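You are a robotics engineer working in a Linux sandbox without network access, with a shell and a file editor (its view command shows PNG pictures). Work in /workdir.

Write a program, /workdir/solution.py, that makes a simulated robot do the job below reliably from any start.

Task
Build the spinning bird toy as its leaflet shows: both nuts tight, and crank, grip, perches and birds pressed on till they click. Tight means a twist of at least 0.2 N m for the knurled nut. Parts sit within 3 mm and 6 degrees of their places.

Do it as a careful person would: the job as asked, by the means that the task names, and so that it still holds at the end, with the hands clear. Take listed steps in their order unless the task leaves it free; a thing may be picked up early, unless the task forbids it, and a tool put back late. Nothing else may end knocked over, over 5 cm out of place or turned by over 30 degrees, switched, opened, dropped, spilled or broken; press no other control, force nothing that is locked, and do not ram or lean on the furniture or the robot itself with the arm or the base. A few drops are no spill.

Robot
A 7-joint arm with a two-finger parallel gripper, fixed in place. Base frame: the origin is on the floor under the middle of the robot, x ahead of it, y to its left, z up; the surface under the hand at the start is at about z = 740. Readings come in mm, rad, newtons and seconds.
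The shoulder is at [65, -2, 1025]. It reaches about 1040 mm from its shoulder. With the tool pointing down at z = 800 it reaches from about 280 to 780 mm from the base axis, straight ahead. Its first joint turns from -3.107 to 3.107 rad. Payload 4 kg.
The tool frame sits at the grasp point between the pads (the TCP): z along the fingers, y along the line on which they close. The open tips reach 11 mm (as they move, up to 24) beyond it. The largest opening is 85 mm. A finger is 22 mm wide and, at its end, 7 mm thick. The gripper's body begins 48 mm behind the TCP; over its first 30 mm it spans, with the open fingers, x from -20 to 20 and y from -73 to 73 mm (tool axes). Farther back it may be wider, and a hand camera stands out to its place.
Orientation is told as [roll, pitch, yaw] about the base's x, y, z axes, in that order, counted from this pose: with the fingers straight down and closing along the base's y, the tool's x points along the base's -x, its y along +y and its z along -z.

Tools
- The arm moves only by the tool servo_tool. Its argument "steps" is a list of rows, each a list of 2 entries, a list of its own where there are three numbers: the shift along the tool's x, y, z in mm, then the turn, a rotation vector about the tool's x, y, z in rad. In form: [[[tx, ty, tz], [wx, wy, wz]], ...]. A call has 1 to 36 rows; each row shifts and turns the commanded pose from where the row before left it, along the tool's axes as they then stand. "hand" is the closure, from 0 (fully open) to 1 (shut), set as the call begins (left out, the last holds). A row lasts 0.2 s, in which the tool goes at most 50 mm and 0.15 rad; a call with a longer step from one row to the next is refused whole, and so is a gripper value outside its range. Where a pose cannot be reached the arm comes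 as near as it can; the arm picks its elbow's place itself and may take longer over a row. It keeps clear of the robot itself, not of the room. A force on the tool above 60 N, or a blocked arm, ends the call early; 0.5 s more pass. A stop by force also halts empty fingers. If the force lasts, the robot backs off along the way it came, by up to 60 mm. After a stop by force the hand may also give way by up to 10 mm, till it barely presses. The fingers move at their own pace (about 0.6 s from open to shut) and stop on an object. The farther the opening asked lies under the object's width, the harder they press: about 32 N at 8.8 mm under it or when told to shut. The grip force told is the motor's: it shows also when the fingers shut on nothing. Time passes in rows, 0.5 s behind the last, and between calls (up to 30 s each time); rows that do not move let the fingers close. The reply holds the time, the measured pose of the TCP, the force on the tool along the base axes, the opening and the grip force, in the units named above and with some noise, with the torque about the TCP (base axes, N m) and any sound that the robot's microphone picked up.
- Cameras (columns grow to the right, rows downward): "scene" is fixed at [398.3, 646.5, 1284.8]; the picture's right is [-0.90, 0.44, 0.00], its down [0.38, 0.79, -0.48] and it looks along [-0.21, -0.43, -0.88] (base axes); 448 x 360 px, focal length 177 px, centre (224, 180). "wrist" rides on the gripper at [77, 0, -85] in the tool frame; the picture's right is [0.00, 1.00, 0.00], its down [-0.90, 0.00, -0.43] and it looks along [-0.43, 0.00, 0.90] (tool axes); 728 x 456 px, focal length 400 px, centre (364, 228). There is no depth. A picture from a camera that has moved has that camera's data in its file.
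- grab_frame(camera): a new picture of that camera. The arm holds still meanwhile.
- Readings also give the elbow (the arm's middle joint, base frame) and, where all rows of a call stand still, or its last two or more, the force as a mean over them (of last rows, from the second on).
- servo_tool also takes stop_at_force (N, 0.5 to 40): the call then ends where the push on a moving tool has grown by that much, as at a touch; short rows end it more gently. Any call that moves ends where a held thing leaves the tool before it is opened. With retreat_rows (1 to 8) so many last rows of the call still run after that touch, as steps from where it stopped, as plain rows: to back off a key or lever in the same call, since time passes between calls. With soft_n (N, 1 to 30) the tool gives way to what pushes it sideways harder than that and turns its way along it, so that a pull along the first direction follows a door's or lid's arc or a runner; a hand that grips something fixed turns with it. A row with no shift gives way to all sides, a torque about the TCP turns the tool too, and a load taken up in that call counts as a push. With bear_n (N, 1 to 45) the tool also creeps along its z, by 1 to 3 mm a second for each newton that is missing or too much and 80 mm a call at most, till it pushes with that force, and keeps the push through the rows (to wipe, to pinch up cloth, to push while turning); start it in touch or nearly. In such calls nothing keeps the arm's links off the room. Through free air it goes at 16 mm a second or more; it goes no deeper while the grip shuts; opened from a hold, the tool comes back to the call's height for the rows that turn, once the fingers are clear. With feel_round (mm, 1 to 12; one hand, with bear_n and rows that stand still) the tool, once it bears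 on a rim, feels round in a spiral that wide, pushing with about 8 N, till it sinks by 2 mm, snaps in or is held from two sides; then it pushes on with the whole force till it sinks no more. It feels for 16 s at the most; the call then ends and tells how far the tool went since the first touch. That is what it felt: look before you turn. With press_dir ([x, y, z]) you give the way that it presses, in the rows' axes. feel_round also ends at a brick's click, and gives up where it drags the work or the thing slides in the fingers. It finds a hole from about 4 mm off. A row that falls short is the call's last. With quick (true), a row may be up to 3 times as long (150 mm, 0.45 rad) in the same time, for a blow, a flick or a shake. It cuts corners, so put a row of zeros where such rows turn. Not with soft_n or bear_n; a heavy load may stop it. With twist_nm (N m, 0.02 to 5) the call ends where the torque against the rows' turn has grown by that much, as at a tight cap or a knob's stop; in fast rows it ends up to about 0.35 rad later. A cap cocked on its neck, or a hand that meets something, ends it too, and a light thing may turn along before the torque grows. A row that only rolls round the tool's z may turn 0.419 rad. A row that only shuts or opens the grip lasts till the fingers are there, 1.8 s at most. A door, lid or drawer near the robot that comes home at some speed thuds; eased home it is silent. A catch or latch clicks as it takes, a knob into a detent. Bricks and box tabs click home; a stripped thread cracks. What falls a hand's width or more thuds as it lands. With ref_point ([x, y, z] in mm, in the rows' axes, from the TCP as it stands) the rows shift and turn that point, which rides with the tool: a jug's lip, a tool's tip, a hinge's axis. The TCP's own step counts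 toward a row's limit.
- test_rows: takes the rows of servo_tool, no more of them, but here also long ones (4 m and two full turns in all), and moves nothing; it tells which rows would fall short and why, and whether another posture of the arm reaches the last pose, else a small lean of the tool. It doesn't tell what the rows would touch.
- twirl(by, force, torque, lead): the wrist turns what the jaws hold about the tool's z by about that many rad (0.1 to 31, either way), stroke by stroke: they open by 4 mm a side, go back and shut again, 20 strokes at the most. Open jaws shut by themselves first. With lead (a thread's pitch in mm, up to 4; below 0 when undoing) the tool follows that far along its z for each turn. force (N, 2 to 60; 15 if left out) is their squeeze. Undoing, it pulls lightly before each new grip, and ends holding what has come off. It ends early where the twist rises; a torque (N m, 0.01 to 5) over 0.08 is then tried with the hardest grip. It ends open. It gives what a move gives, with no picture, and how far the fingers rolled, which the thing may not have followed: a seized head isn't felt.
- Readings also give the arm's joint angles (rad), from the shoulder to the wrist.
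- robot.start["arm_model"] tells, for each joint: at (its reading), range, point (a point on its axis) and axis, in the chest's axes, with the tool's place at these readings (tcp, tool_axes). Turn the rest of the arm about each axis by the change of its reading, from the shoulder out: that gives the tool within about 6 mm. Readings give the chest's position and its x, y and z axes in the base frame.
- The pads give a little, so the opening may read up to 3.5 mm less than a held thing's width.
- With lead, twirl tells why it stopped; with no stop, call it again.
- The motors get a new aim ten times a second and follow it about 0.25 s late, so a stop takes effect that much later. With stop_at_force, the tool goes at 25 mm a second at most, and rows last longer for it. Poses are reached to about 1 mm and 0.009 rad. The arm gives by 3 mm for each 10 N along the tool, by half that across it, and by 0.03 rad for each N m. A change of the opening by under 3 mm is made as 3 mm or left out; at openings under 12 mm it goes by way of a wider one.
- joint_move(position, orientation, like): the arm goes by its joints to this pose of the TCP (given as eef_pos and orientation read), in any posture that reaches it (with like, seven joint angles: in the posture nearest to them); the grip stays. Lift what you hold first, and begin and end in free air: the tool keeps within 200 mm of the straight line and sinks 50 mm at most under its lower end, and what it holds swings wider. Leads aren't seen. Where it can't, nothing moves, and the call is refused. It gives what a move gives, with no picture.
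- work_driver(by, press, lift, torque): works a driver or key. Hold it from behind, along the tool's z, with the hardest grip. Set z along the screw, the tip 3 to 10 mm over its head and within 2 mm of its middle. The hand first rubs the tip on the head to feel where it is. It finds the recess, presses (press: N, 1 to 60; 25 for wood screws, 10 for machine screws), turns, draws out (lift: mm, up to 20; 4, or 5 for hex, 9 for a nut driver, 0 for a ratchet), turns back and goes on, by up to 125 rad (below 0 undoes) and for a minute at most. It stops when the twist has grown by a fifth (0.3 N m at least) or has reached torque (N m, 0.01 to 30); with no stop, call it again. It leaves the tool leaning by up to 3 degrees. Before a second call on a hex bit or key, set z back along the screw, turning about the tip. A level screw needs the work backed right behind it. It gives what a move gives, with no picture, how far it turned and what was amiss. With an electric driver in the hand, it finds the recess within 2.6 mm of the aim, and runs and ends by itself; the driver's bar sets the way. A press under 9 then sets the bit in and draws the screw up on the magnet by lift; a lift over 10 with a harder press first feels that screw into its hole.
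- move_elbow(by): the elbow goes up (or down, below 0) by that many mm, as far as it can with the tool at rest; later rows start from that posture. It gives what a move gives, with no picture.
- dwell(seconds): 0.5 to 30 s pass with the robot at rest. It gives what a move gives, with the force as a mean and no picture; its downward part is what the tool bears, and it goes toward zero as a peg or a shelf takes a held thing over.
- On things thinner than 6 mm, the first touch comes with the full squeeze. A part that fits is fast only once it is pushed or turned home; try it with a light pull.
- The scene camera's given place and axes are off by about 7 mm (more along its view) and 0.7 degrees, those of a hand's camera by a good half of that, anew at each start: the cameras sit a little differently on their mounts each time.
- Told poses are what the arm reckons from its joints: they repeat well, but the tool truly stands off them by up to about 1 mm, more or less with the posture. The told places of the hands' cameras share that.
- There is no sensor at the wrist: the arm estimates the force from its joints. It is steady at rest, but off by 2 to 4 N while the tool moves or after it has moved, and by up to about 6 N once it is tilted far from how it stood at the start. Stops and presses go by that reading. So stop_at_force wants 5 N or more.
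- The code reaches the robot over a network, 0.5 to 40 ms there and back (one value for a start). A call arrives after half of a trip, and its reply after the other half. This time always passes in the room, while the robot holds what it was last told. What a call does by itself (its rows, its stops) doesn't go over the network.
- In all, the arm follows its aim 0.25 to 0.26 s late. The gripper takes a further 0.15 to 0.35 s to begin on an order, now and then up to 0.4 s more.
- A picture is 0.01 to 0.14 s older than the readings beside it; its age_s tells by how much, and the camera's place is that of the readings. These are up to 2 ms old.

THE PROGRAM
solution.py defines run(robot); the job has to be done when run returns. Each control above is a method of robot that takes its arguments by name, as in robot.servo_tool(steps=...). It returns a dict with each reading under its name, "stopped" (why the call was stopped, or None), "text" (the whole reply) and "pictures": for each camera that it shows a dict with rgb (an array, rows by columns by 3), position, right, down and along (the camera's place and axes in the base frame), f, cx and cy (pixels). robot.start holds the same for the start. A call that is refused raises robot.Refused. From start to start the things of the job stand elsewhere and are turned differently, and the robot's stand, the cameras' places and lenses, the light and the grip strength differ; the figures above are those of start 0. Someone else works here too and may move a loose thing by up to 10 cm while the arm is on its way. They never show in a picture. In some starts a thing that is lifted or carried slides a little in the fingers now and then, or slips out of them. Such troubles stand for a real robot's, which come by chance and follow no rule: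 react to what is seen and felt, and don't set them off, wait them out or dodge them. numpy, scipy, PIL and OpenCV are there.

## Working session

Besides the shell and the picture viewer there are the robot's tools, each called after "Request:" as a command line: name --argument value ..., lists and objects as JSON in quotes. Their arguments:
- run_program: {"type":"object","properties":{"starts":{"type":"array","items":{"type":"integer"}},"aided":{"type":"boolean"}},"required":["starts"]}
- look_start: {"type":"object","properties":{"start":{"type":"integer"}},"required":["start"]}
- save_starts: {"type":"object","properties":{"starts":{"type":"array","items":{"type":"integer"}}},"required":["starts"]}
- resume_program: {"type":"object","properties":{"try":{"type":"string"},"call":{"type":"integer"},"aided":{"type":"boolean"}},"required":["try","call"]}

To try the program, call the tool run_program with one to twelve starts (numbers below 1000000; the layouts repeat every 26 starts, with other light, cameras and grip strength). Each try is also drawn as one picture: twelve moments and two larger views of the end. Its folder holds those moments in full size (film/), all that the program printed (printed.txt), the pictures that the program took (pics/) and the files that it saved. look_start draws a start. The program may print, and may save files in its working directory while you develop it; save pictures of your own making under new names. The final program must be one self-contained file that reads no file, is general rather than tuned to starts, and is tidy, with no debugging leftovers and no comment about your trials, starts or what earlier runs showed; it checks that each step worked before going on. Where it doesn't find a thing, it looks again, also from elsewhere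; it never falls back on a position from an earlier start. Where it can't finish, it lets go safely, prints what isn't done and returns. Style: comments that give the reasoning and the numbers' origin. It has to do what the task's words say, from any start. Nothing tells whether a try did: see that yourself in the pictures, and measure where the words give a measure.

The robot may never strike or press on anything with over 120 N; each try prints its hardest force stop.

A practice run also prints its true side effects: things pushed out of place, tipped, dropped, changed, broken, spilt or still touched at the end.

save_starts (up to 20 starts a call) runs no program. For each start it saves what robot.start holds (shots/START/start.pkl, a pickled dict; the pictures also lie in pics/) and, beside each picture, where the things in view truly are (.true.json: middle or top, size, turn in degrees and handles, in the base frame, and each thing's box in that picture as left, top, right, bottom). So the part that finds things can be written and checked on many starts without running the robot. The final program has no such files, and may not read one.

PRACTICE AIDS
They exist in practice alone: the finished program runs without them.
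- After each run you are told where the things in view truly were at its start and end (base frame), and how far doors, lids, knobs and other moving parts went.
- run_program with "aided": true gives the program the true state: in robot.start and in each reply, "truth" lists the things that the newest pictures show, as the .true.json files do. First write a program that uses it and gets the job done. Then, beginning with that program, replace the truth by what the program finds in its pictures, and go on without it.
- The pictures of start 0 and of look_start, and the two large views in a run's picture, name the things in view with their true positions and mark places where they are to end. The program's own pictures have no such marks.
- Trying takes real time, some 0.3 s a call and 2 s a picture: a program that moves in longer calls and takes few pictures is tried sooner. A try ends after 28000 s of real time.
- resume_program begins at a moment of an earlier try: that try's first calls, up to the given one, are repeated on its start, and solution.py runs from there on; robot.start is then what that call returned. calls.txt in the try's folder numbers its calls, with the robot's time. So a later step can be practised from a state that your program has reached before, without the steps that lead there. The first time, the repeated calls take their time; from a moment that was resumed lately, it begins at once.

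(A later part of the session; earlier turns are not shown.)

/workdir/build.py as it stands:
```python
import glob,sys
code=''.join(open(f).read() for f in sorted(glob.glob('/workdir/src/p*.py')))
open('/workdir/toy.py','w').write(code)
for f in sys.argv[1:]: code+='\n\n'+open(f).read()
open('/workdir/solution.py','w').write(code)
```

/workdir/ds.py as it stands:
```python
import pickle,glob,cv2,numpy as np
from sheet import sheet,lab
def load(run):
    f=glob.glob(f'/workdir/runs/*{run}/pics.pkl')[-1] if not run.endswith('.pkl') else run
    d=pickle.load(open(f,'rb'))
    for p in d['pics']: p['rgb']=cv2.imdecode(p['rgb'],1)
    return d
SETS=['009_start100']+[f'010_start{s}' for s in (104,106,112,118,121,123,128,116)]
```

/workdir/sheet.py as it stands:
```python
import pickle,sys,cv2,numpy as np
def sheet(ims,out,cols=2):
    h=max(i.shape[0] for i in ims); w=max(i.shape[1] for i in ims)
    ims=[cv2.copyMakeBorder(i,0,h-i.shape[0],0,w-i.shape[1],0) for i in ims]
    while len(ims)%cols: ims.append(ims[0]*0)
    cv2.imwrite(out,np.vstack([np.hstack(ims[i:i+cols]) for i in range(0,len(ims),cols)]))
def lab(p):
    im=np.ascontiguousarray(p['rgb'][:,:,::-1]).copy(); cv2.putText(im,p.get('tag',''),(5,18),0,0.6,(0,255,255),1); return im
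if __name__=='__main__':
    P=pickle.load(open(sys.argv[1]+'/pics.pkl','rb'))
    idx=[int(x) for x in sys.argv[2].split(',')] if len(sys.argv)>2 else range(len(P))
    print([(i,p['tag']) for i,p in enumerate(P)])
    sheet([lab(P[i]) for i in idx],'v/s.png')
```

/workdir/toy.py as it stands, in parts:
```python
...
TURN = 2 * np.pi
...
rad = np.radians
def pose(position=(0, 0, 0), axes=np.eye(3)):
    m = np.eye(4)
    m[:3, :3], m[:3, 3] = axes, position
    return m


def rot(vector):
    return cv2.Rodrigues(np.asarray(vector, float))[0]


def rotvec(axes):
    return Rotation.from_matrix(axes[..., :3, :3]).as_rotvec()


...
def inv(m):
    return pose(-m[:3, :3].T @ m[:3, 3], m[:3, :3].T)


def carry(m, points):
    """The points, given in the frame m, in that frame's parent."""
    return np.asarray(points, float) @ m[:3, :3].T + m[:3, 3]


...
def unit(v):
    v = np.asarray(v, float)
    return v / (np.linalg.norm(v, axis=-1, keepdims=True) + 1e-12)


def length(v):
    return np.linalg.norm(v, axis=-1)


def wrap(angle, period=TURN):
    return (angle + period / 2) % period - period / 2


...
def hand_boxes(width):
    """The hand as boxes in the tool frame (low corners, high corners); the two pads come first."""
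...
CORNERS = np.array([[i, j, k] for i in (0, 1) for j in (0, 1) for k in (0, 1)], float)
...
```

View /workdir/v/s.png

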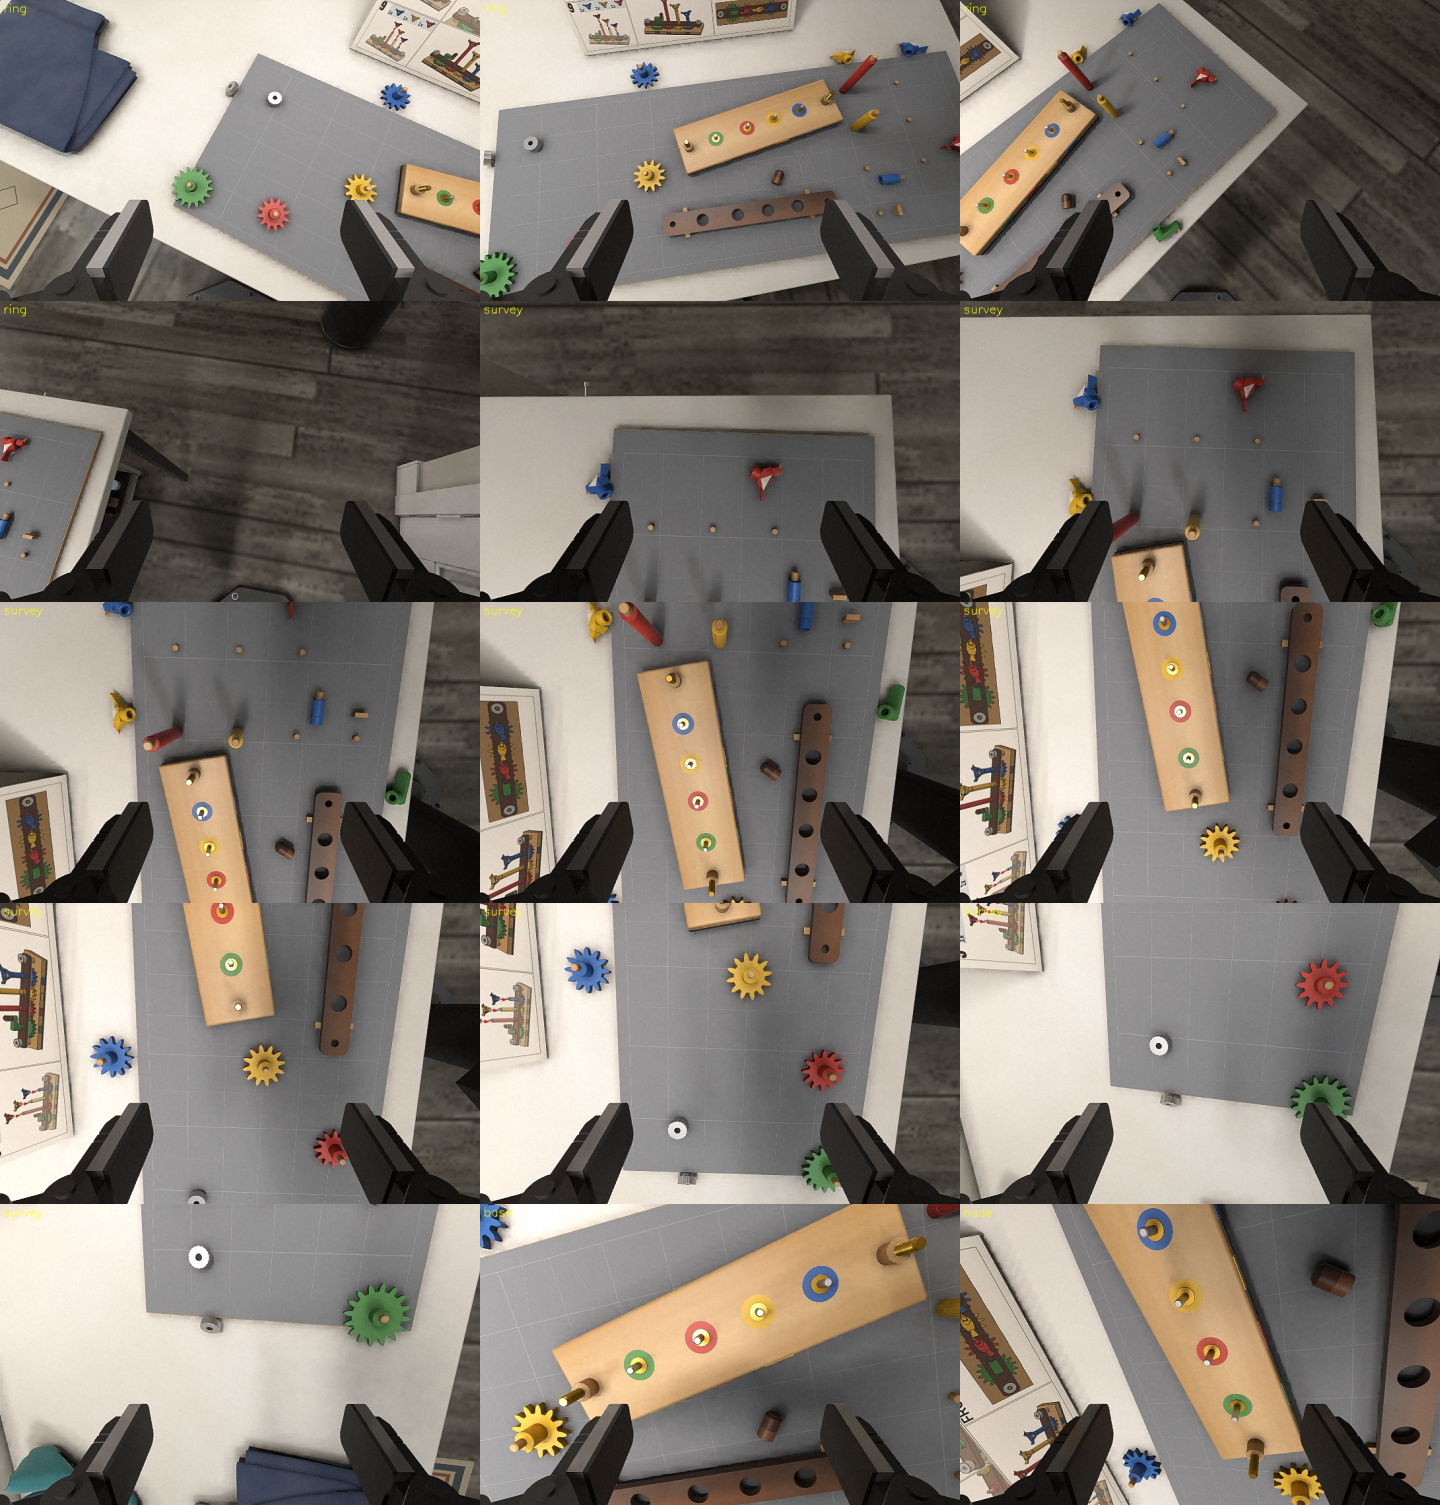

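View /workdir/v/t.png

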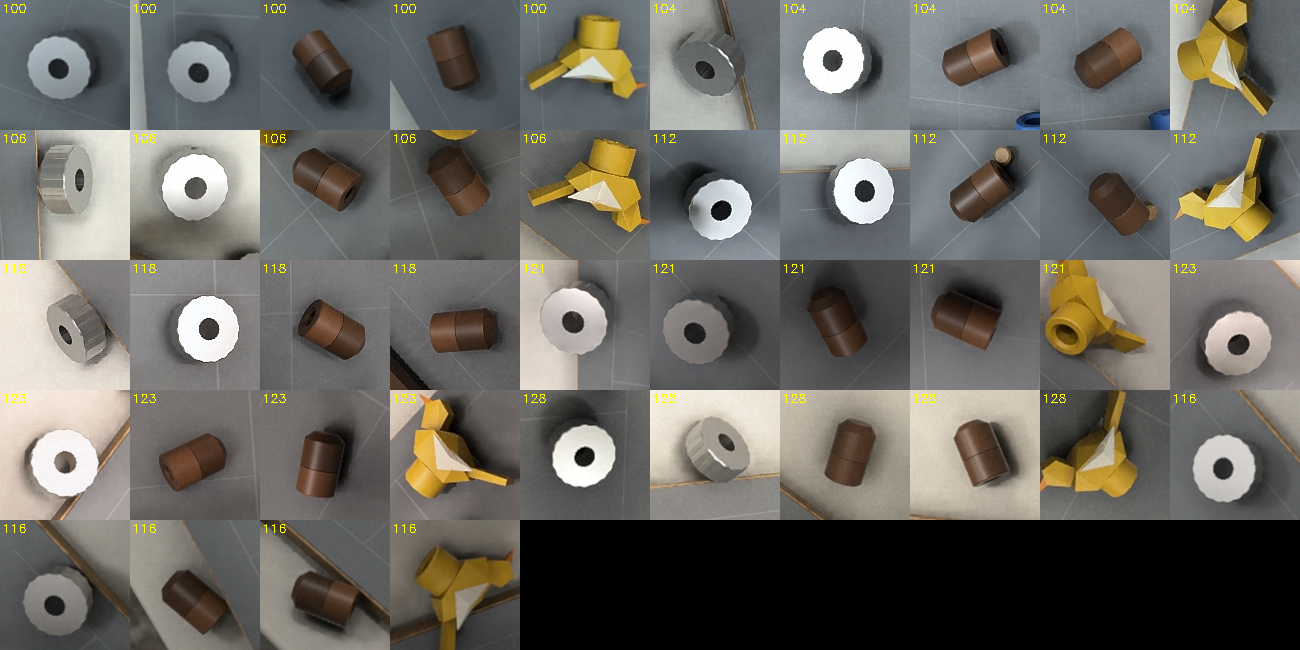

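```bash
cd /workdir; cat > src/p2_parts.py <<'E'


# ----------------------------------------------------------------------------------------------
# The kit: shapes as measured in close pictures, each in its own frame with z up as it is mounted
# ----------------------------------------------------------------------------------------------

TABLE_Z = 740.0
BOARD_HALF, BOARD_THICK = np.array([430.0, 165.0]), 10.0
# The hand camera in the tool frame as told (columns: right, down, along); calibrated at each start.
MOUNT = pose([76.85, 0, -84.35], rot(Y * -0.4457) @ rot(Z * np.pi / 2))


def circle(radius, z=0.0, x=0.0, count=28):
    angles = np.arange(count) * TURN / count
    return np.c_[x + radius * np.cos(angles), radius * np.sin(angles), np.full(count, z)]


def cylinder(radius, bottom, top, chamfer=0.0, x=0.0):
    rings = [circle(radius, bottom, x), circle(radius - chamfer, top, x)]
    return np.vstack(rings + [circle(radius, top - chamfer, x)] * (chamfer > 0))


def slab(x0, x1, half, bottom, top, corner=0.0):
    """A plate with rounded corners."""
    ring = circle(corner, count=16) @ rot(Z * TURN / 32).T * [1, 1, 0]
    side = circle(1, count=16) @ rot(Z * TURN / 32).T > 0
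    ring[:, 0] += np.where(side[:, 0], x1 - corner, x0 + corner)
    ring[:, 1] += np.where(side[:, 1], half - corner, corner - half)
    return np.vstack([ring + Z * bottom, ring + Z * top])


def mirrored(points):
    points = np.array(points, float)
    return np.vstack([points, points[points[:, 1] != 0] * [1, -1, 1]])


class Shape:
    """Convex pieces (colour, corners), and circles on upper faces (colour, x, z, radius).

    A circle's colour lies inside it; with a negative radius it lies outside, as round a hole.
    """

    def __init__(self, pieces, circles=()):
        self.pieces, self.circles = pieces, circles
        self.colour = pieces[0][0]
        hulls = [ConvexHull(corners) for _, corners in pieces]
        planes = [np.unique(np.round(hull.equations, 3), axis=0) for hull in hulls]
        self.planes = np.vstack(planes)
        self.firsts = np.cumsum([0] + [len(p) for p in planes[:-1]])
        self.corners = np.vstack([corners for _, corners in pieces])
        self.middle = (self.corners.min(0) + self.corners.max(0)) / 2
        self.radius = length(self.corners - self.middle).max()
        self.hulls, self.skins = hulls, {}

    def skin(self, spacing=2.5):
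        """Points on the pieces' surfaces, and the piece that each belongs to."""
        if spacing not in self.skins:
            points, owners = [], []
            for index, hull in enumerate(self.hulls):
                found = []
                for a, b, c in hull.points[hull.simplices]:
                    n = int(max(length(a - b), length(b - c), length(c - a)) / spacing * 1.5) + 1
                    i, j = np.triu_indices(n + 1)
                    found.append(a + np.outer(i, b - a) / n + np.outer(n - j, c - a) / n)
                found = np.vstack(found)
                keep = np.unique(np.round(found / spacing), axis=0, return_index=True)[1]
                points.append(found[keep])
                owners.append(np.full(len(keep), index))
            self.skins[spacing] = np.vstack(points), np.concatenate(owners)
        return self.skins[spacing]

    def hits(self, eye, rays):
        """How far along each ray (rows) each piece (columns) is met; infinite for a miss."""
        slope = rays @ self.planes[:, :3].T
        reach = -(self.planes[:, :3] @ eye + self.planes[:, 3]) / np.where(slope == 0, 1e-12, slope)
        enter = np.maximum.reduceat(np.where(slope < 0, reach, -np.inf), self.firsts, axis=1)
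        leave = np.minimum.reduceat(np.where(slope >= 0, reach, np.inf), self.firsts, axis=1)
        return np.where((enter < leave) & (leave > 0), enter, np.inf)
E
cat > src/p4_vision.py <<'E'


# ----------------------------------------------------------------------------------------------
# Pictures: colours, outlines, and fitting a shape's outline to the edges seen
# ----------------------------------------------------------------------------------------------

# Hue from, hue to (degrees) and least saturation of each material, after white balance.
COLOURS = {"red": (-20, 10, 0.36), "brown": (9, 30, 0.24), "wood": (22, 39, 0.27),
           "yellow": (38, 60, 0.45), "green": (80, 150, 0.22), "blue": (198, 240, 0.34),
           "orange": (14, 36, 0.55), "brass": (33, 60, 0.45)}


def hue_and_saturation(rgb):
    r, g, b = np.moveaxis(rgb, -1, 0)
    top = np.maximum(np.maximum(r, g), b)
    hue = np.degrees(np.arctan2(np.sqrt(3) * (g - b), 2 * r - g - b))
    # The 12 grey levels added keep the grain of dark pixels from passing for colour.
    return hue, (top - np.minimum(np.minimum(r, g), b)) / (top + 12)


def likeness(hue, saturation, colour):
    """From 0 to 1: how well pixels match a material's colour."""
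    first, last, least = COLOURS[colour]
    inside = (last - first) / 2 - np.abs(wrap(hue - (first + last) / 2, 360))
    return np.clip(0.5 + inside / 6, 0, 1) * np.clip(0.5 + (saturation - least) / 0.16, 0, 1)


class View:
    """A picture of the hand camera, with the place it was taken from."""

    def __init__(self, picture, width, mount_error=np.eye(4)):
        rgb = cv2.GaussianBlur(picture["rgb"].astype(np.float32), (0, 0), 0.6)
        # Board and table are all but grey and fill most pictures: they give the white balance.
        sample = rgb[::4, ::4].reshape(-1, 3)
        sample = sample[(sample.min(1) > 35) & (sample.max(1) < 250)]
        tints = sample / sample.mean(1, keepdims=True)
        cast = np.ones(3)
        for allowed in (0.14, 0.07):
            grey = tints[np.abs(tints - cast).max(1) < allowed]
            cast = np.median(grey, axis=0) if len(grey) > 300 else cast
        self.rgb = rgb / cast.astype(np.float32)
        axes = np.c_[picture["right"], picture["down"], picture["along"]]
        self.told = pose(picture["position"], Rotation.from_matrix(axes).as_matrix())
        self.focal = picture["f"]
        self.centre = np.array([picture["cx"], picture["cy"]]) - 0.5
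        self.size = np.array(rgb.shape[1::-1])
        self.tool = self.told @ inv(MOUNT)
        low, high = hand_boxes(width)
        self.fingers = Shape([("black", a + CORNERS * (b - a)) for a, b in zip(low[:8], high[:8])])
        self.masks = {}
        self.correct(mount_error)

    def correct(self, mount_error):
        self.camera = self.told @ mount_error
        self.eye = self.camera[:3, 3]

    def project(self, points):
        local = (points - self.eye) @ self.camera[:3, :3]
        return local[..., :2] / np.maximum(local[..., 2:], 1e-3) * self.focal + self.centre

    def rays(self, pixels):
        flat = (np.asarray(pixels, float) - self.centre) / self.focal
        return unit(np.insert(flat, 2, 1.0, axis=-1)) @ self.camera[:3, :3].T

    def on_plane(self, pixels, z):
        rays = self.rays(pixels)
        return self.eye + rays * (z - self.eye[2]) / np.minimum(rays[..., 2:], -1e-3)

    def inside(self, pixels, margin=2):
        return np.all((pixels > margin) & (pixels < self.size - 1 - margin), axis=-1)

    def sample(self, pixels, image=None):
        grid = np.asarray(pixels, np.float32)
        return cv2.remap(self.rgb if image is None else image, grid[..., 0], grid[..., 1],
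                         cv2.INTER_LINEAR, borderMode=cv2.BORDER_REPLICATE)

    def blocked(self, rays, distances, others=()):
        """Whether the fingers, or other (shape, pose), lie on these rays before the distances."""
        hidden = np.zeros(len(rays), bool)
        for shape, place in [(self.fingers, self.tool), *others]:
            eye, local = carry(inv(place), self.eye), rays @ place[:3, :3]
            near = length(np.cross(shape.middle - eye, local)) < shape.radius
            if near.any():
                hidden[near] |= shape.hits(eye, local[near]).min(axis=1) < distances[near]
        return hidden


def outline(shape, place, view, others=(), spacing=2.5):
    """The visible outline: points (shape's frame), outward normals (pixels), colours inside."""
    points, normals, owners = [], [], []
    loops = []
    for index, (_, corners) in enumerate(shape.pieces):
        pixels = view.project(carry(place, corners))
        order = cv2.convexHull(pixels.astype(np.float32), returnPoints=False)[:, 0]
        loops.append((index, corners[order], pixels[order], 1))
    eye = carry(inv(place), view.eye)
    for index, (_, x, z, radius) in enumerate(shape.circles, len(shape.pieces)):
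        corners = circle(abs(radius), z, x, 48)
        if eye[2] - z > 0.2 * length(eye - [x, 0, z]):
            loops.append((index, corners, view.project(carry(place, corners)), np.sign(radius)))
    for index, corners, pixels, side in loops:
        edges = np.roll(pixels, -1, axis=0) - pixels
        side = side * np.sign(np.sum(pixels[:, 0] * edges[:, 1] - pixels[:, 1] * edges[:, 0]))
        run = np.r_[0, np.cumsum(length(edges))]
        at = np.arange(spacing / 2, min(run[-1], 4000), spacing)
        edge = np.searchsorted(run, at) - 1
        share = ((at - run[edge]) / (run[edge + 1] - run[edge]))[:, None]
        points.append(corners[edge] * (1 - share) + corners[(edge + 1) % len(corners)] * share)
        normals.append(side * unit(edges[edge, ::-1] * [1, -1]))
        owners.append(np.full(len(at), index))
    points, normals, owners = np.vstack(points), np.vstack(normals), np.concatenate(owners)
    colours = np.array([p[0] for p in shape.pieces] + [c[0] for c in shape.circles])
    # An edge shows where the ray just outside it meets nothing nearer, nor the same colour.
    pixels = view.project(carry(place, points))
    rays, distances = view.rays(pixels + 1.5 * normals), length(points - eye)
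    met = shape.hits(eye, rays @ place[:3, :3])
    count = len(shape.pieces)
    on_face = owners >= count
    alike = (colours[:count] == colours[owners, None]) & ~on_face[:, None]
    hides = (met < distances[:, None] - np.where(on_face, 3.0, -1.0)[:, None]) | (alike & (met < 1e9))
    hides[np.flatnonzero(~on_face), owners[~on_face]] = False
    shown = ~hides.any(axis=1) & view.inside(pixels, 4) & ~view.blocked(rays, distances, others)
    return points[shown], normals[shown], colours[owners[shown]]


def find_edges(view, pixels, normals, colours, reach):
    """How far along each normal the colour ends (pixels), and how surely (0 to 1)."""
    steps = np.arange(-reach - 4, reach + 4.01, 0.5)
    rgb = view.sample(pixels[:, None] + normals[:, None] * steps[:, None])
    hue, saturation = hue_and_saturation(rgb)
    drop = np.zeros((len(pixels), len(steps) - 16))
    for colour in np.unique(colours):
        rows = colours == colour
        if colour in COLOURS:
            total = np.cumsum(likeness(hue[rows], saturation[rows], colour), axis=1)
            drop[rows] = (total[:, 7:-9] - total[:, 2:-14] - total[:, 13:-3] + total[:, 8:-8]) / 5
        else:    # bare metal has no colour of its own: a step of 15 % in brightness is a sure edge
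            light = np.log(rgb[rows].mean(axis=2) + 10)
            step = np.abs(light[:, 10:-6] - light[:, 6:-10])
            drop[rows] = step / (step + 0.08)
    offsets = steps[8:-8]
    best = np.argmax(drop * (1 - 0.4 * (offsets / reach) ** 2), axis=1)
    rows = np.arange(len(pixels))
    sure = np.clip((drop[rows, best] - 0.15) / 0.4, 0, 1)
    # The colour test only finds the pixel; the edge lies where the mix of both sides is steepest.
    window = rgb[rows[:, None], best[:, None] + np.arange(3, 14)]
    mix = np.sum(window * unit(window[:, :2].sum(1) - window[:, -2:].sum(1))[:, None], axis=2)
    slope = np.maximum(mix[:, :-2] - mix[:, 2:], 0) ** 2 + 1e-6
    return offsets[best] + slope @ np.arange(-2, 2.01, 0.5) / slope.sum(axis=1), sure


def fit(shape, place, views, reaches=(8, 5, 3, 2), others=(), prior=None, spacing=2.5):
    """Moves the shape till its outline lies on the edges in all views.

    prior: (pose, six standard deviations along and about that pose's axes).
    Returns the pose, and the share of the outline that lies on an edge.
    """
    quality = 0.0
    for reach in reaches:
        matches = []
        for view in views:
            points, normals, colours = outline(shape, place, view, others, spacing)
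            if len(points):
                pixels = view.project(carry(place, points))
                offsets, sure = find_edges(view, pixels, normals, colours, reach)
                matches.append((view, points, normals, pixels + normals * offsets[:, None], sure))
        if not matches:
            return place, 0.0
        for _ in range(3):
            rows, misses = [], []
            for view, points, normals, found, _ in matches:
                axes = view.camera[:3, :3].T @ place[:3, :3]
                local = points @ axes.T + (place[:3, 3] - view.eye) @ view.camera[:3, :3]
                flat = local[:, :2] / local[:, 2:]
                pull = np.c_[normals, -np.sum(normals * flat, axis=1)] * view.focal / local[:, 2:] @ axes
                rows.append(np.c_[pull, np.cross(points, pull)])
                misses.append(np.sum((found - flat * view.focal - view.centre) * normals, axis=1))
            rows, misses = np.vstack(rows), np.concatenate(misses)
            sure = np.concatenate([m[4] for m in matches])
            weights = sure / (1 + (misses / (0.25 * reach)) ** 2)
            # Light damping holds still what the outline cannot tell, as the spin of a cylinder.
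            normal = rows.T @ (rows * weights[:, None]) + np.diag([0.3] * 3 + [300.0] * 3)
            pull = rows.T @ (weights * misses)
            if prior is not None:    # neighbouring edge points err together: count them as 2 px off
                stiffness = (2.0 / np.asarray(prior[1], float)) ** 2
                back = inv(place) @ prior[0]
                normal += np.diag(stiffness)
                pull += stiffness * np.r_[back[:3, 3], rotvec(back)]
            step = np.linalg.solve(normal, pull)
            place = place @ pose(step[:3], rot(step[3:]))
        quality = np.mean(sure * np.exp(-(misses / 1.2) ** 2))
    return place, quality


def calibrate(shape, place, views, mount_error):
    """Finds the camera's true seat on the hand, from views of one shape from all round."""
    for reach in (3, 2, 2):
        matches = []
        for view in views:
            view.correct(mount_error)
            own, _ = fit(shape, place, [view], (14, 8, 4) if reach == 3 else (3,),
                         prior=(place, [4, 4, 2, 0.02, 0.02, 0.03]))
            points, normals, colours = outline(shape, own, view)
            if len(points):
                pixels = view.project(carry(own, points))
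                offsets, sure = find_edges(view, pixels, normals, colours, reach)
                matches.append((view, points, normals, pixels + normals * offsets[:, None], sure))

        def misses(x):
            seat, at = pose(x[:3], rot(x[3:6] / 200)), place @ pose(x[6:9], rot(x[9:] / 200))
            found = []
            for view, points, normals, pixels, sure in matches:
                view.correct(seat)
                found.append(sure * np.sum((view.project(carry(at, points)) - pixels) * normals, 1))
            return np.concatenate(found + [0.05 * x])

        start = np.r_[mount_error[:3, 3], rotvec(mount_error) * 200, np.zeros(6)]
        result = least_squares(misses, start, loss="soft_l1", f_scale=0.4)
        x = result.x
        mount_error, place = pose(x[:3], rot(x[3:6] / 200)), place @ pose(x[6:9], rot(x[9:] / 200))
    for view in views:
        view.correct(mount_error)
    return mount_error, place, np.median(np.abs(result.fun))
E
python3 build.py; cat > dv.py <<'E'
from toy import *
from ds import *
np.set_printoptions(precision=2,suppress=True,linewidth=190)
def draw(view,items,centre=None,half=60,zoom=3,txt=''):
    im=np.clip(view.rgb[:,:,::-1],0,255).astype(np.uint8)
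    if centre is None: x0=y0=0
    else:
        c=view.project(np.array(centre,float)); x0,y0=(np.clip(c,half,view.size-half)-half).astype(int); im=im[y0:y0+2*half,x0:x0+2*half]
    im=cv2.resize(im,None,fx=zoom,fy=zoom,interpolation=cv2.INTER_CUBIC)
    for sh,pl in items:
        p,n,c=outline(sh,pl,view)
        for q in view.project(carry(pl,p)):
            x,y=((q-[x0,y0]+0.5)*zoom-0.5).round().astype(int)
            if 0<=x<im.shape[1] and 0<=y<im.shape[0]: im[y:y+1+(zoom>2),x:x+1+(zoom>2)]=(255,0,255)
    cv2.putText(im,txt,(2,12),0,0.42,(0,255,255),1)
    return im
E
cat > t_cal.py <<'E'
from dv import *
import time
RINGS=Shape([('wood',slab(-143,143,42,-16,0,2))]+[('steel',cylinder(2.5,0,18,0.5,x)) for x in (-77.2,-20.4,28.4,77.2)],[(c,x,0,12.9) for c,x in zip(('green','red','yellow','blue'),(-77.2,-20.4,28.4,77.2))])
RINGS.pieces_=RINGS.pieces
import toy
def only_rings(shape,place,view,others=(),spacing=2.5,o=outline):
    p,n,c=o(shape,place,view,others,spacing); k=~np.isin(c,('wood','steel')); return p[k],n[k],c[k]
toy.outline=only_rings
CAL={}
for s in SETS:
    d=load(s); t=d['truth']['toy base']; t0=time.time()
    V=[View(p,85) for p in d['pics'] if p['tag']=='base']
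    B=pose(np.array(t['centre'])-[0,0,7.2],rot(Z*rad(t['yaw'])))
    m,B2,e=calibrate(RINGS,B,V,np.eye(4)); CAL[s]=(m,B2)
    bias=np.array([p['tool'][:3,3]-View(p,85).tool[:3,3] for p in d['pics']])
    print(s,m[:3,3],rotvec(m)*1000,B2[:3,3]-B[:3,3],rotvec(inv(B)@B2)*1000,round(e,3),'bias',bias.mean(0),bias.std(0),round(time.time()-t0,1))
pickle.dump(CAL,open('cal.pkl','wb'))
E
python3 t_cal.py
```

```text
009_start100 [-0.23  0.66 -0.52] [-1.16 -5.26 -1.73] [ 0.02  0.37 -0.04] [-16.31 -19.18   8.58] 0.166 bias [-0.02  0.28  0.05] [0.19 0.18 0.18] 1.4
010_start104 [ 2.3  -1.48  1.64] [-3.09 -6.68  3.8 ] [ 0.28  0.72 -0.45] [0.67 2.79 0.6 ] 0.148 bias [-0.06  0.32  0.08] [0.16 0.19 0.14] 1.2
010_start106 [1.31 5.13 7.6 ] [ 7.42 -8.53 -8.98] [1.52 1.66 0.5 ] [  2.56 -16.28  10.3 ] 0.228 bias [-0.25 -0.05 -0.02] [0.18 0.19 0.18] 1.2
010_start112 [-0.88 -0.2  -4.35] [ 4.45 -5.49  7.41] [0.33 1.02 0.45] [ 1.22  3.81 -4.17] 0.164 bias [-0.15 -0.02  0.01] [0.15 0.16 0.17] 1.2
010_start118 [-2.56 -0.61  2.48] [ 1.35 -2.21  3.46] [-0.71  1.18 -0.08] [11.11  3.42  2.95] 0.152 bias [ 0.29 -0.36  0.03] [0.17 0.18 0.14] 1.1
010_start121 [3.99 0.8  7.4 ] [-7.44  6.91 -8.81] [-1.1   0.03  0.36] [ 2.61 17.11 -2.42] 0.151 bias [-0.25  0.07  0.01] [0.18 0.17 0.16] 1.1
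010_start123 [ 1.74 -4.36  3.29] [ 1.03 -6.64 -0.71] [-0.54  0.12  0.78] [-11.95 -17.06  -9.57] 0.188 bias [-0.13 -0.1   0.06] [0.17 0.16 0.16] 0.8
010_start128 [-2.12 -0.84  0.4 ] [-1.85  4.15 -1.99] [-0.7  -0.39  0.28] [-2.32 -2.31  8.98] 0.157 bias [ 0.08 -0.4   0.02] [0.18 0.18 0.19] 0.8
010_start116 [ 1.25 -2.56  3.21] [12.26 -3.11 -2.56] [-0.79 -1.4   0.48] [ 9.53 18.03  8.45] 0.297 bias [0.2  0.24 0.04] [0.18 0.16 0.15] 0.9
```

```bash
cd /workdir; ls; wc -l src/*.py exp/*.py; nproc; free -g
```

```text
__pycache__
ba.py
ba2.py
build.py
cal.pkl
dev0.py
ds.py
dv.py
exp
kin_test.py
mont.py
pics
runs
sheet.py
shots
solution.py
src
start0
t_cal.py
tab.py
toy.py
v
   85 src/p1_geom.py
   78 src/p2_parts.py
  140 src/p3_arm.py
  223 src/p4_vision.py
  161 src/p5_room.py
   68 exp/survey.py
  755 total
2
               total        used        free      shared  buff/cache   available
Mem:               3           0           3           0           0           3
Swap:              0           0           0
```

```bash
cd /workdir; cat src/p1_geom.py src/p2_parts.py src/p3_arm.py
```

```text
import cv2
import numpy as np
from scipy.optimize import least_squares
from scipy.spatial import ConvexHull, cKDTree
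from scipy.spatial.transform import Rotation

# ----------------------------------------------------------------------------------------------
# Poses: 4 x 4 matrices, mm and rad
# ----------------------------------------------------------------------------------------------

X, Y, Z = np.eye(3)
TURN = 2 * np.pi
DOWN = np.diag([-1.0, 1.0, -1.0])    # the tool's axes at the told orientation [0, 0, 0]
rad = np.radians


def pose(position=(0, 0, 0), axes=np.eye(3)):
    m = np.eye(4)
    m[:3, :3], m[:3, 3] = axes, position
    return m


def rot(vector):
    return cv2.Rodrigues(np.asarray(vector, float))[0]


def rotvec(axes):
    return Rotation.from_matrix(axes[..., :3, :3]).as_rotvec()


def turned(vector):
    return pose(axes=rot(vector))


def inv(m):
    return pose(-m[:3, :3].T @ m[:3, 3], m[:3, :3].T)


def carry(m, points):
    """The points, given in the frame m, in that frame's parent."""
    return np.asarray(points, float) @ m[:3, :3].T + m[:3, 3]


def moved(m, shift):
    """The pose m, shifted along its parent's axes."""
    return pose(m[:3, 3] + shift, m[:3, :3])


def unit(v):
    v = np.asarray(v, float)
    return v / (np.linalg.norm(v, axis=-1, keepdims=True) + 1e-12)


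def length(v):
    return np.linalg.norm(v, axis=-1)


def wrap(angle, period=TURN):
    return (angle + period / 2) % period - period / 2


def heading(v):
    return np.arctan2(v[..., 1], v[..., 0])


def level(angle):
    """The level unit vector with that heading."""
    return np.array([np.cos(angle), np.sin(angle), 0.0])


def angle_between(a, b):
    return np.arccos(np.clip(np.sum(unit(a) * unit(b), axis=-1), -1, 1))


def swing(a, b):
    """The shortest turn that takes the direction a to b, as a rotation vector."""
    axis = np.cross(a, b)
    if length(axis) < 1e-9:
        axis = np.cross(a, X if abs(unit(a)[0]) < 0.9 else Y)
    return unit(axis) * angle_between(a, b)


def apart(a, b):
    """Distance and angle between two poses."""
    return length(a[:3, 3] - b[:3, 3]), length(rotvec(a[:3, :3].T @ b[:3, :3]))


# ----------------------------------------------------------------------------------------------
# The kit: shapes as measured in close pictures, each in its own frame with z up as it is mounted
# ----------------------------------------------------------------------------------------------

TABLE_Z = 740.0
BOARD_HALF, BOARD_THICK = np.array([430.0, 165.0]), 10.0
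# The hand camera in the tool frame as told (columns: right, down, along); calibrated at each start.
MOUNT = pose([76.85, 0, -84.35], rot(Y * -0.4457) @ rot(Z * np.pi / 2))


def circle(radius, z=0.0, x=0.0, count=28):
    angles = np.arange(count) * TURN / count
    return np.c_[x + radius * np.cos(angles), radius * np.sin(angles), np.full(count, z)]


def cylinder(radius, bottom, top, chamfer=0.0, x=0.0):
    rings = [circle(radius, bottom, x), circle(radius - chamfer, top, x)]
    return np.vstack(rings + [circle(radius, top - chamfer, x)] * (chamfer > 0))


def slab(x0, x1, half, bottom, top, corner=0.0):
    """A plate with rounded corners."""
    ring = circle(corner, count=16) @ rot(Z * TURN / 32).T * [1, 1, 0]
    side = circle(1, count=16) @ rot(Z * TURN / 32).T > 0
    ring[:, 0] += np.where(side[:, 0], x1 - corner, x0 + corner)
    ring[:, 1] += np.where(side[:, 1], half - corner, corner - half)
    return np.vstack([ring + Z * bottom, ring + Z * top])


def mirrored(points):
    points = np.array(points, float)
    return np.vstack([points, points[points[:, 1] != 0] * [1, -1, 1]])


class Shape:
    """Convex pieces (colour, corners), and circles on upper faces (colour, x, z, radius).

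    A circle's colour lies inside it; with a negative radius it lies outside, as round a hole.
    """

    def __init__(self, pieces, circles=()):
        self.pieces, self.circles = pieces, circles
        self.colour = pieces[0][0]
        hulls = [ConvexHull(corners) for _, corners in pieces]
        planes = [np.unique(np.round(hull.equations, 3), axis=0) for hull in hulls]
        self.planes = np.vstack(planes)
        self.firsts = np.cumsum([0] + [len(p) for p in planes[:-1]])
        self.corners = np.vstack([corners for _, corners in pieces])
        self.middle = (self.corners.min(0) + self.corners.max(0)) / 2
        self.radius = length(self.corners - self.middle).max()
        self.hulls, self.skins = hulls, {}

    def skin(self, spacing=2.5):
        """Points on the pieces' surfaces, and the piece that each belongs to."""
        if spacing not in self.skins:
            points, owners = [], []
            for index, hull in enumerate(self.hulls):
                found = []
                for a, b, c in hull.points[hull.simplices]:
                    n = int(max(length(a - b), length(b - c), length(c - a)) / spacing * 1.5) + 1
                    i, j = np.triu_indices(n + 1)
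                    found.append(a + np.outer(i, b - a) / n + np.outer(n - j, c - a) / n)
                found = np.vstack(found)
                keep = np.unique(np.round(found / spacing), axis=0, return_index=True)[1]
                points.append(found[keep])
                owners.append(np.full(len(keep), index))
            self.skins[spacing] = np.vstack(points), np.concatenate(owners)
        return self.skins[spacing]

    def hits(self, eye, rays):
        """How far along each ray (rows) each piece (columns) is met; infinite for a miss."""
        slope = rays @ self.planes[:, :3].T
        reach = -(self.planes[:, :3] @ eye + self.planes[:, 3]) / np.where(slope == 0, 1e-12, slope)
        enter = np.maximum.reduceat(np.where(slope < 0, reach, -np.inf), self.firsts, axis=1)
        leave = np.minimum.reduceat(np.where(slope >= 0, reach, np.inf), self.firsts, axis=1)
        return np.where((enter < leave) & (leave > 0), enter, np.inf)


# ----------------------------------------------------------------------------------------------
# The arm
# ----------------------------------------------------------------------------------------------

# Link lengths, read off robot.start["arm_model"] with all joints at zero.
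SHOULDER = np.array([60.0, 0.0, 1025.0])
UPPER_ARM, FOREARM, WRIST_TO_TCP = 420.8, 314.4, 309.5
OPEN = 85.0                          # the largest opening
ROW_MM, ROW_RAD, ROW_ROLL = 48.0, 0.145, 0.40     # just under what one row may do
MAX_ROWS = 36


class Trouble(Exception):
    """A step did not go as planned; the caller looks again and retries."""


def wrist_of(tool):
    return tool[..., :3, 3] - WRIST_TO_TCP * tool[..., :3, 2]


def posture(tools):
    """Shoulder-to-wrist distance, the wrist's bend and the elbow's place, with the elbow up."""
    wrist = wrist_of(tools)
    span = length(wrist - SHOULDER)
    along = unit(wrist - SHOULDER)
    up = unit(Z - along * along[..., 2:])
    run = (UPPER_ARM ** 2 - FOREARM ** 2 + span ** 2) / (2 * span)
    rise = np.sqrt(np.maximum(UPPER_ARM ** 2 - run ** 2, 0))
    elbow = SHOULDER + along * run[..., None] + up * rise[..., None]
    return span, angle_between(wrist - elbow, tools[..., :3, 2]), elbow


def lean_and_spin(axes):
    """Splits the tool's axes into a spin about the vertical, followed by a lean."""
    lean = swing(-Z, axes[:3, 2])
    return lean, heading((rot(-lean) @ axes[:3, :3] @ DOWN)[:, 0])


def tool_axes(lean, spin):
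    return rot(lean) @ rot(Z * spin) @ DOWN


def last_joint(tool):
    """Where joint 7 stands for this pose, roughly: at 0 the camera is on the far side."""
    return wrap(lean_and_spin(tool)[1] - heading(wrist_of(tool) - SHOULDER) - np.pi)


def strain(tool):
    """How near a pose is to the arm's limits: 0 is at ease, from 1 on it is out of reach."""
    span, bend, _ = posture(tool)
    return max((span - 680) / 48, (340 - span) / 70, (bend - 1.65) / 0.33,
               (abs(last_joint(tool)) - 2.5) / 0.5, 0.0)


def between(a, b, share):
    """The pose that lies this share of the way from a to b."""
    turn = rotvec(a[:3, :3].T @ b[:3, :3])
    return pose(a[:3, 3] + share * (b[:3, 3] - a[:3, 3]), a[:3, :3] @ rot(turn * share))


def rows_along(poses, step=ROW_MM, turn_step=ROW_RAD):
    """servo_tool rows that lead from the first pose through all the others."""
    rows = []
    for a, b in zip(poses, poses[1:]):
        distance, angle = apart(a, b)
        only_rolls = distance < 1e-6 and angle_between(a[:3, 2], b[:3, 2]) < 1e-6
        limit = max(turn_step, ROW_ROLL) if only_rolls and turn_step >= ROW_RAD else turn_step
        count = int(np.ceil(max(distance / step, angle / limit) - 1e-6))
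        for k in range(count):
            row = inv(between(a, b, k / count)) @ between(a, b, (k + 1) / count)
            shift = np.round(row[:3, 3], 6)
            rows.append([shift.tolist(), np.round(rotvec(row), 7).tolist()])
    return rows


class Arm:
    """The robot's controls, in terms of poses in the base frame."""

    def __init__(self, robot):
        self.robot = robot
        self.bias = np.zeros(3)      # the told TCP's offset against the told camera places
        self.sounds = []
        self.read(robot.start)
        self.aim = self.tool         # the commanded pose, from which rows count

    def read(self, reply):
        self.reply = reply
        axes = Rotation.from_euler("xyz", reply["orientation"]).as_matrix() @ DOWN
        self.tool = pose(np.array(reply["eef_pos"]) - self.bias, axes)
        self.joints = np.array(reply["joint angles"])
        self.width = reply["grip_width"]
        self.force = np.array(reply["ft_force"])
        self.sounds += [line for line in reply["text"].splitlines()
                        if "click" in line or "thud" in line or "crack" in line]
        return reply

    def call(self, control, **arguments):
        """Runs a control that leaves the commanded pose wherever it has ended."""
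        self.read(getattr(self.robot, control)(**arguments))
        self.aim = self.tool
        return self.reply

    def follow(self, poses, step=ROW_MM, turn_step=ROW_RAD, width=None, rest=0, **options):
        """Goes through the poses. Returns False if the arm was stopped or fell short."""
        rows = rows_along([self.aim] + list(poses), step, turn_step)
        rows += [[[0, 0, 0], [0, 0, 0]]] * max(rest, not rows)
        if width is not None:
            options["hand"] = float(np.clip(1 - width / OPEN, 0, 1))
        for first in range(0, len(rows), MAX_ROWS):
            reply = self.read(self.robot.servo_tool(steps=rows[first:first + MAX_ROWS], **options))
            if reply["stopped"] or "out of reach" in reply["text"]:
                self.aim = self.tool
                return False
        if len(poses):
            self.aim = poses[-1]
        # Yielding moves shift the commanded pose, and so does a stop that went untold.
        distance, angle = apart(self.aim, self.tool)
        if "bear_n" in options or "soft_n" in options or distance > 15 or angle > 0.1:
            self.aim = self.tool
        return True

    def go(self, poses, **options):
        if not self.follow(poses, **options):
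            raise Trouble(f"the arm stopped short ({self.reply['stopped'] or 'out of reach'})")

    def set_width(self, width):
        self.follow([], width=width)

    def reaches(self, poses):
        """Asks the robot whether it can go through these poses from where it stands."""
        for step, turn_step in ((80, 0.3), (160, 0.5), (400, 1.0)):
            rows = rows_along([self.aim] + list(poses), step, turn_step)
            if len(rows) <= MAX_ROWS:
                break
        try:
            return not rows or "every row is in reach" in self.robot.test_rows(steps=rows)["text"]
        except self.robot.Refused:
            return False
```

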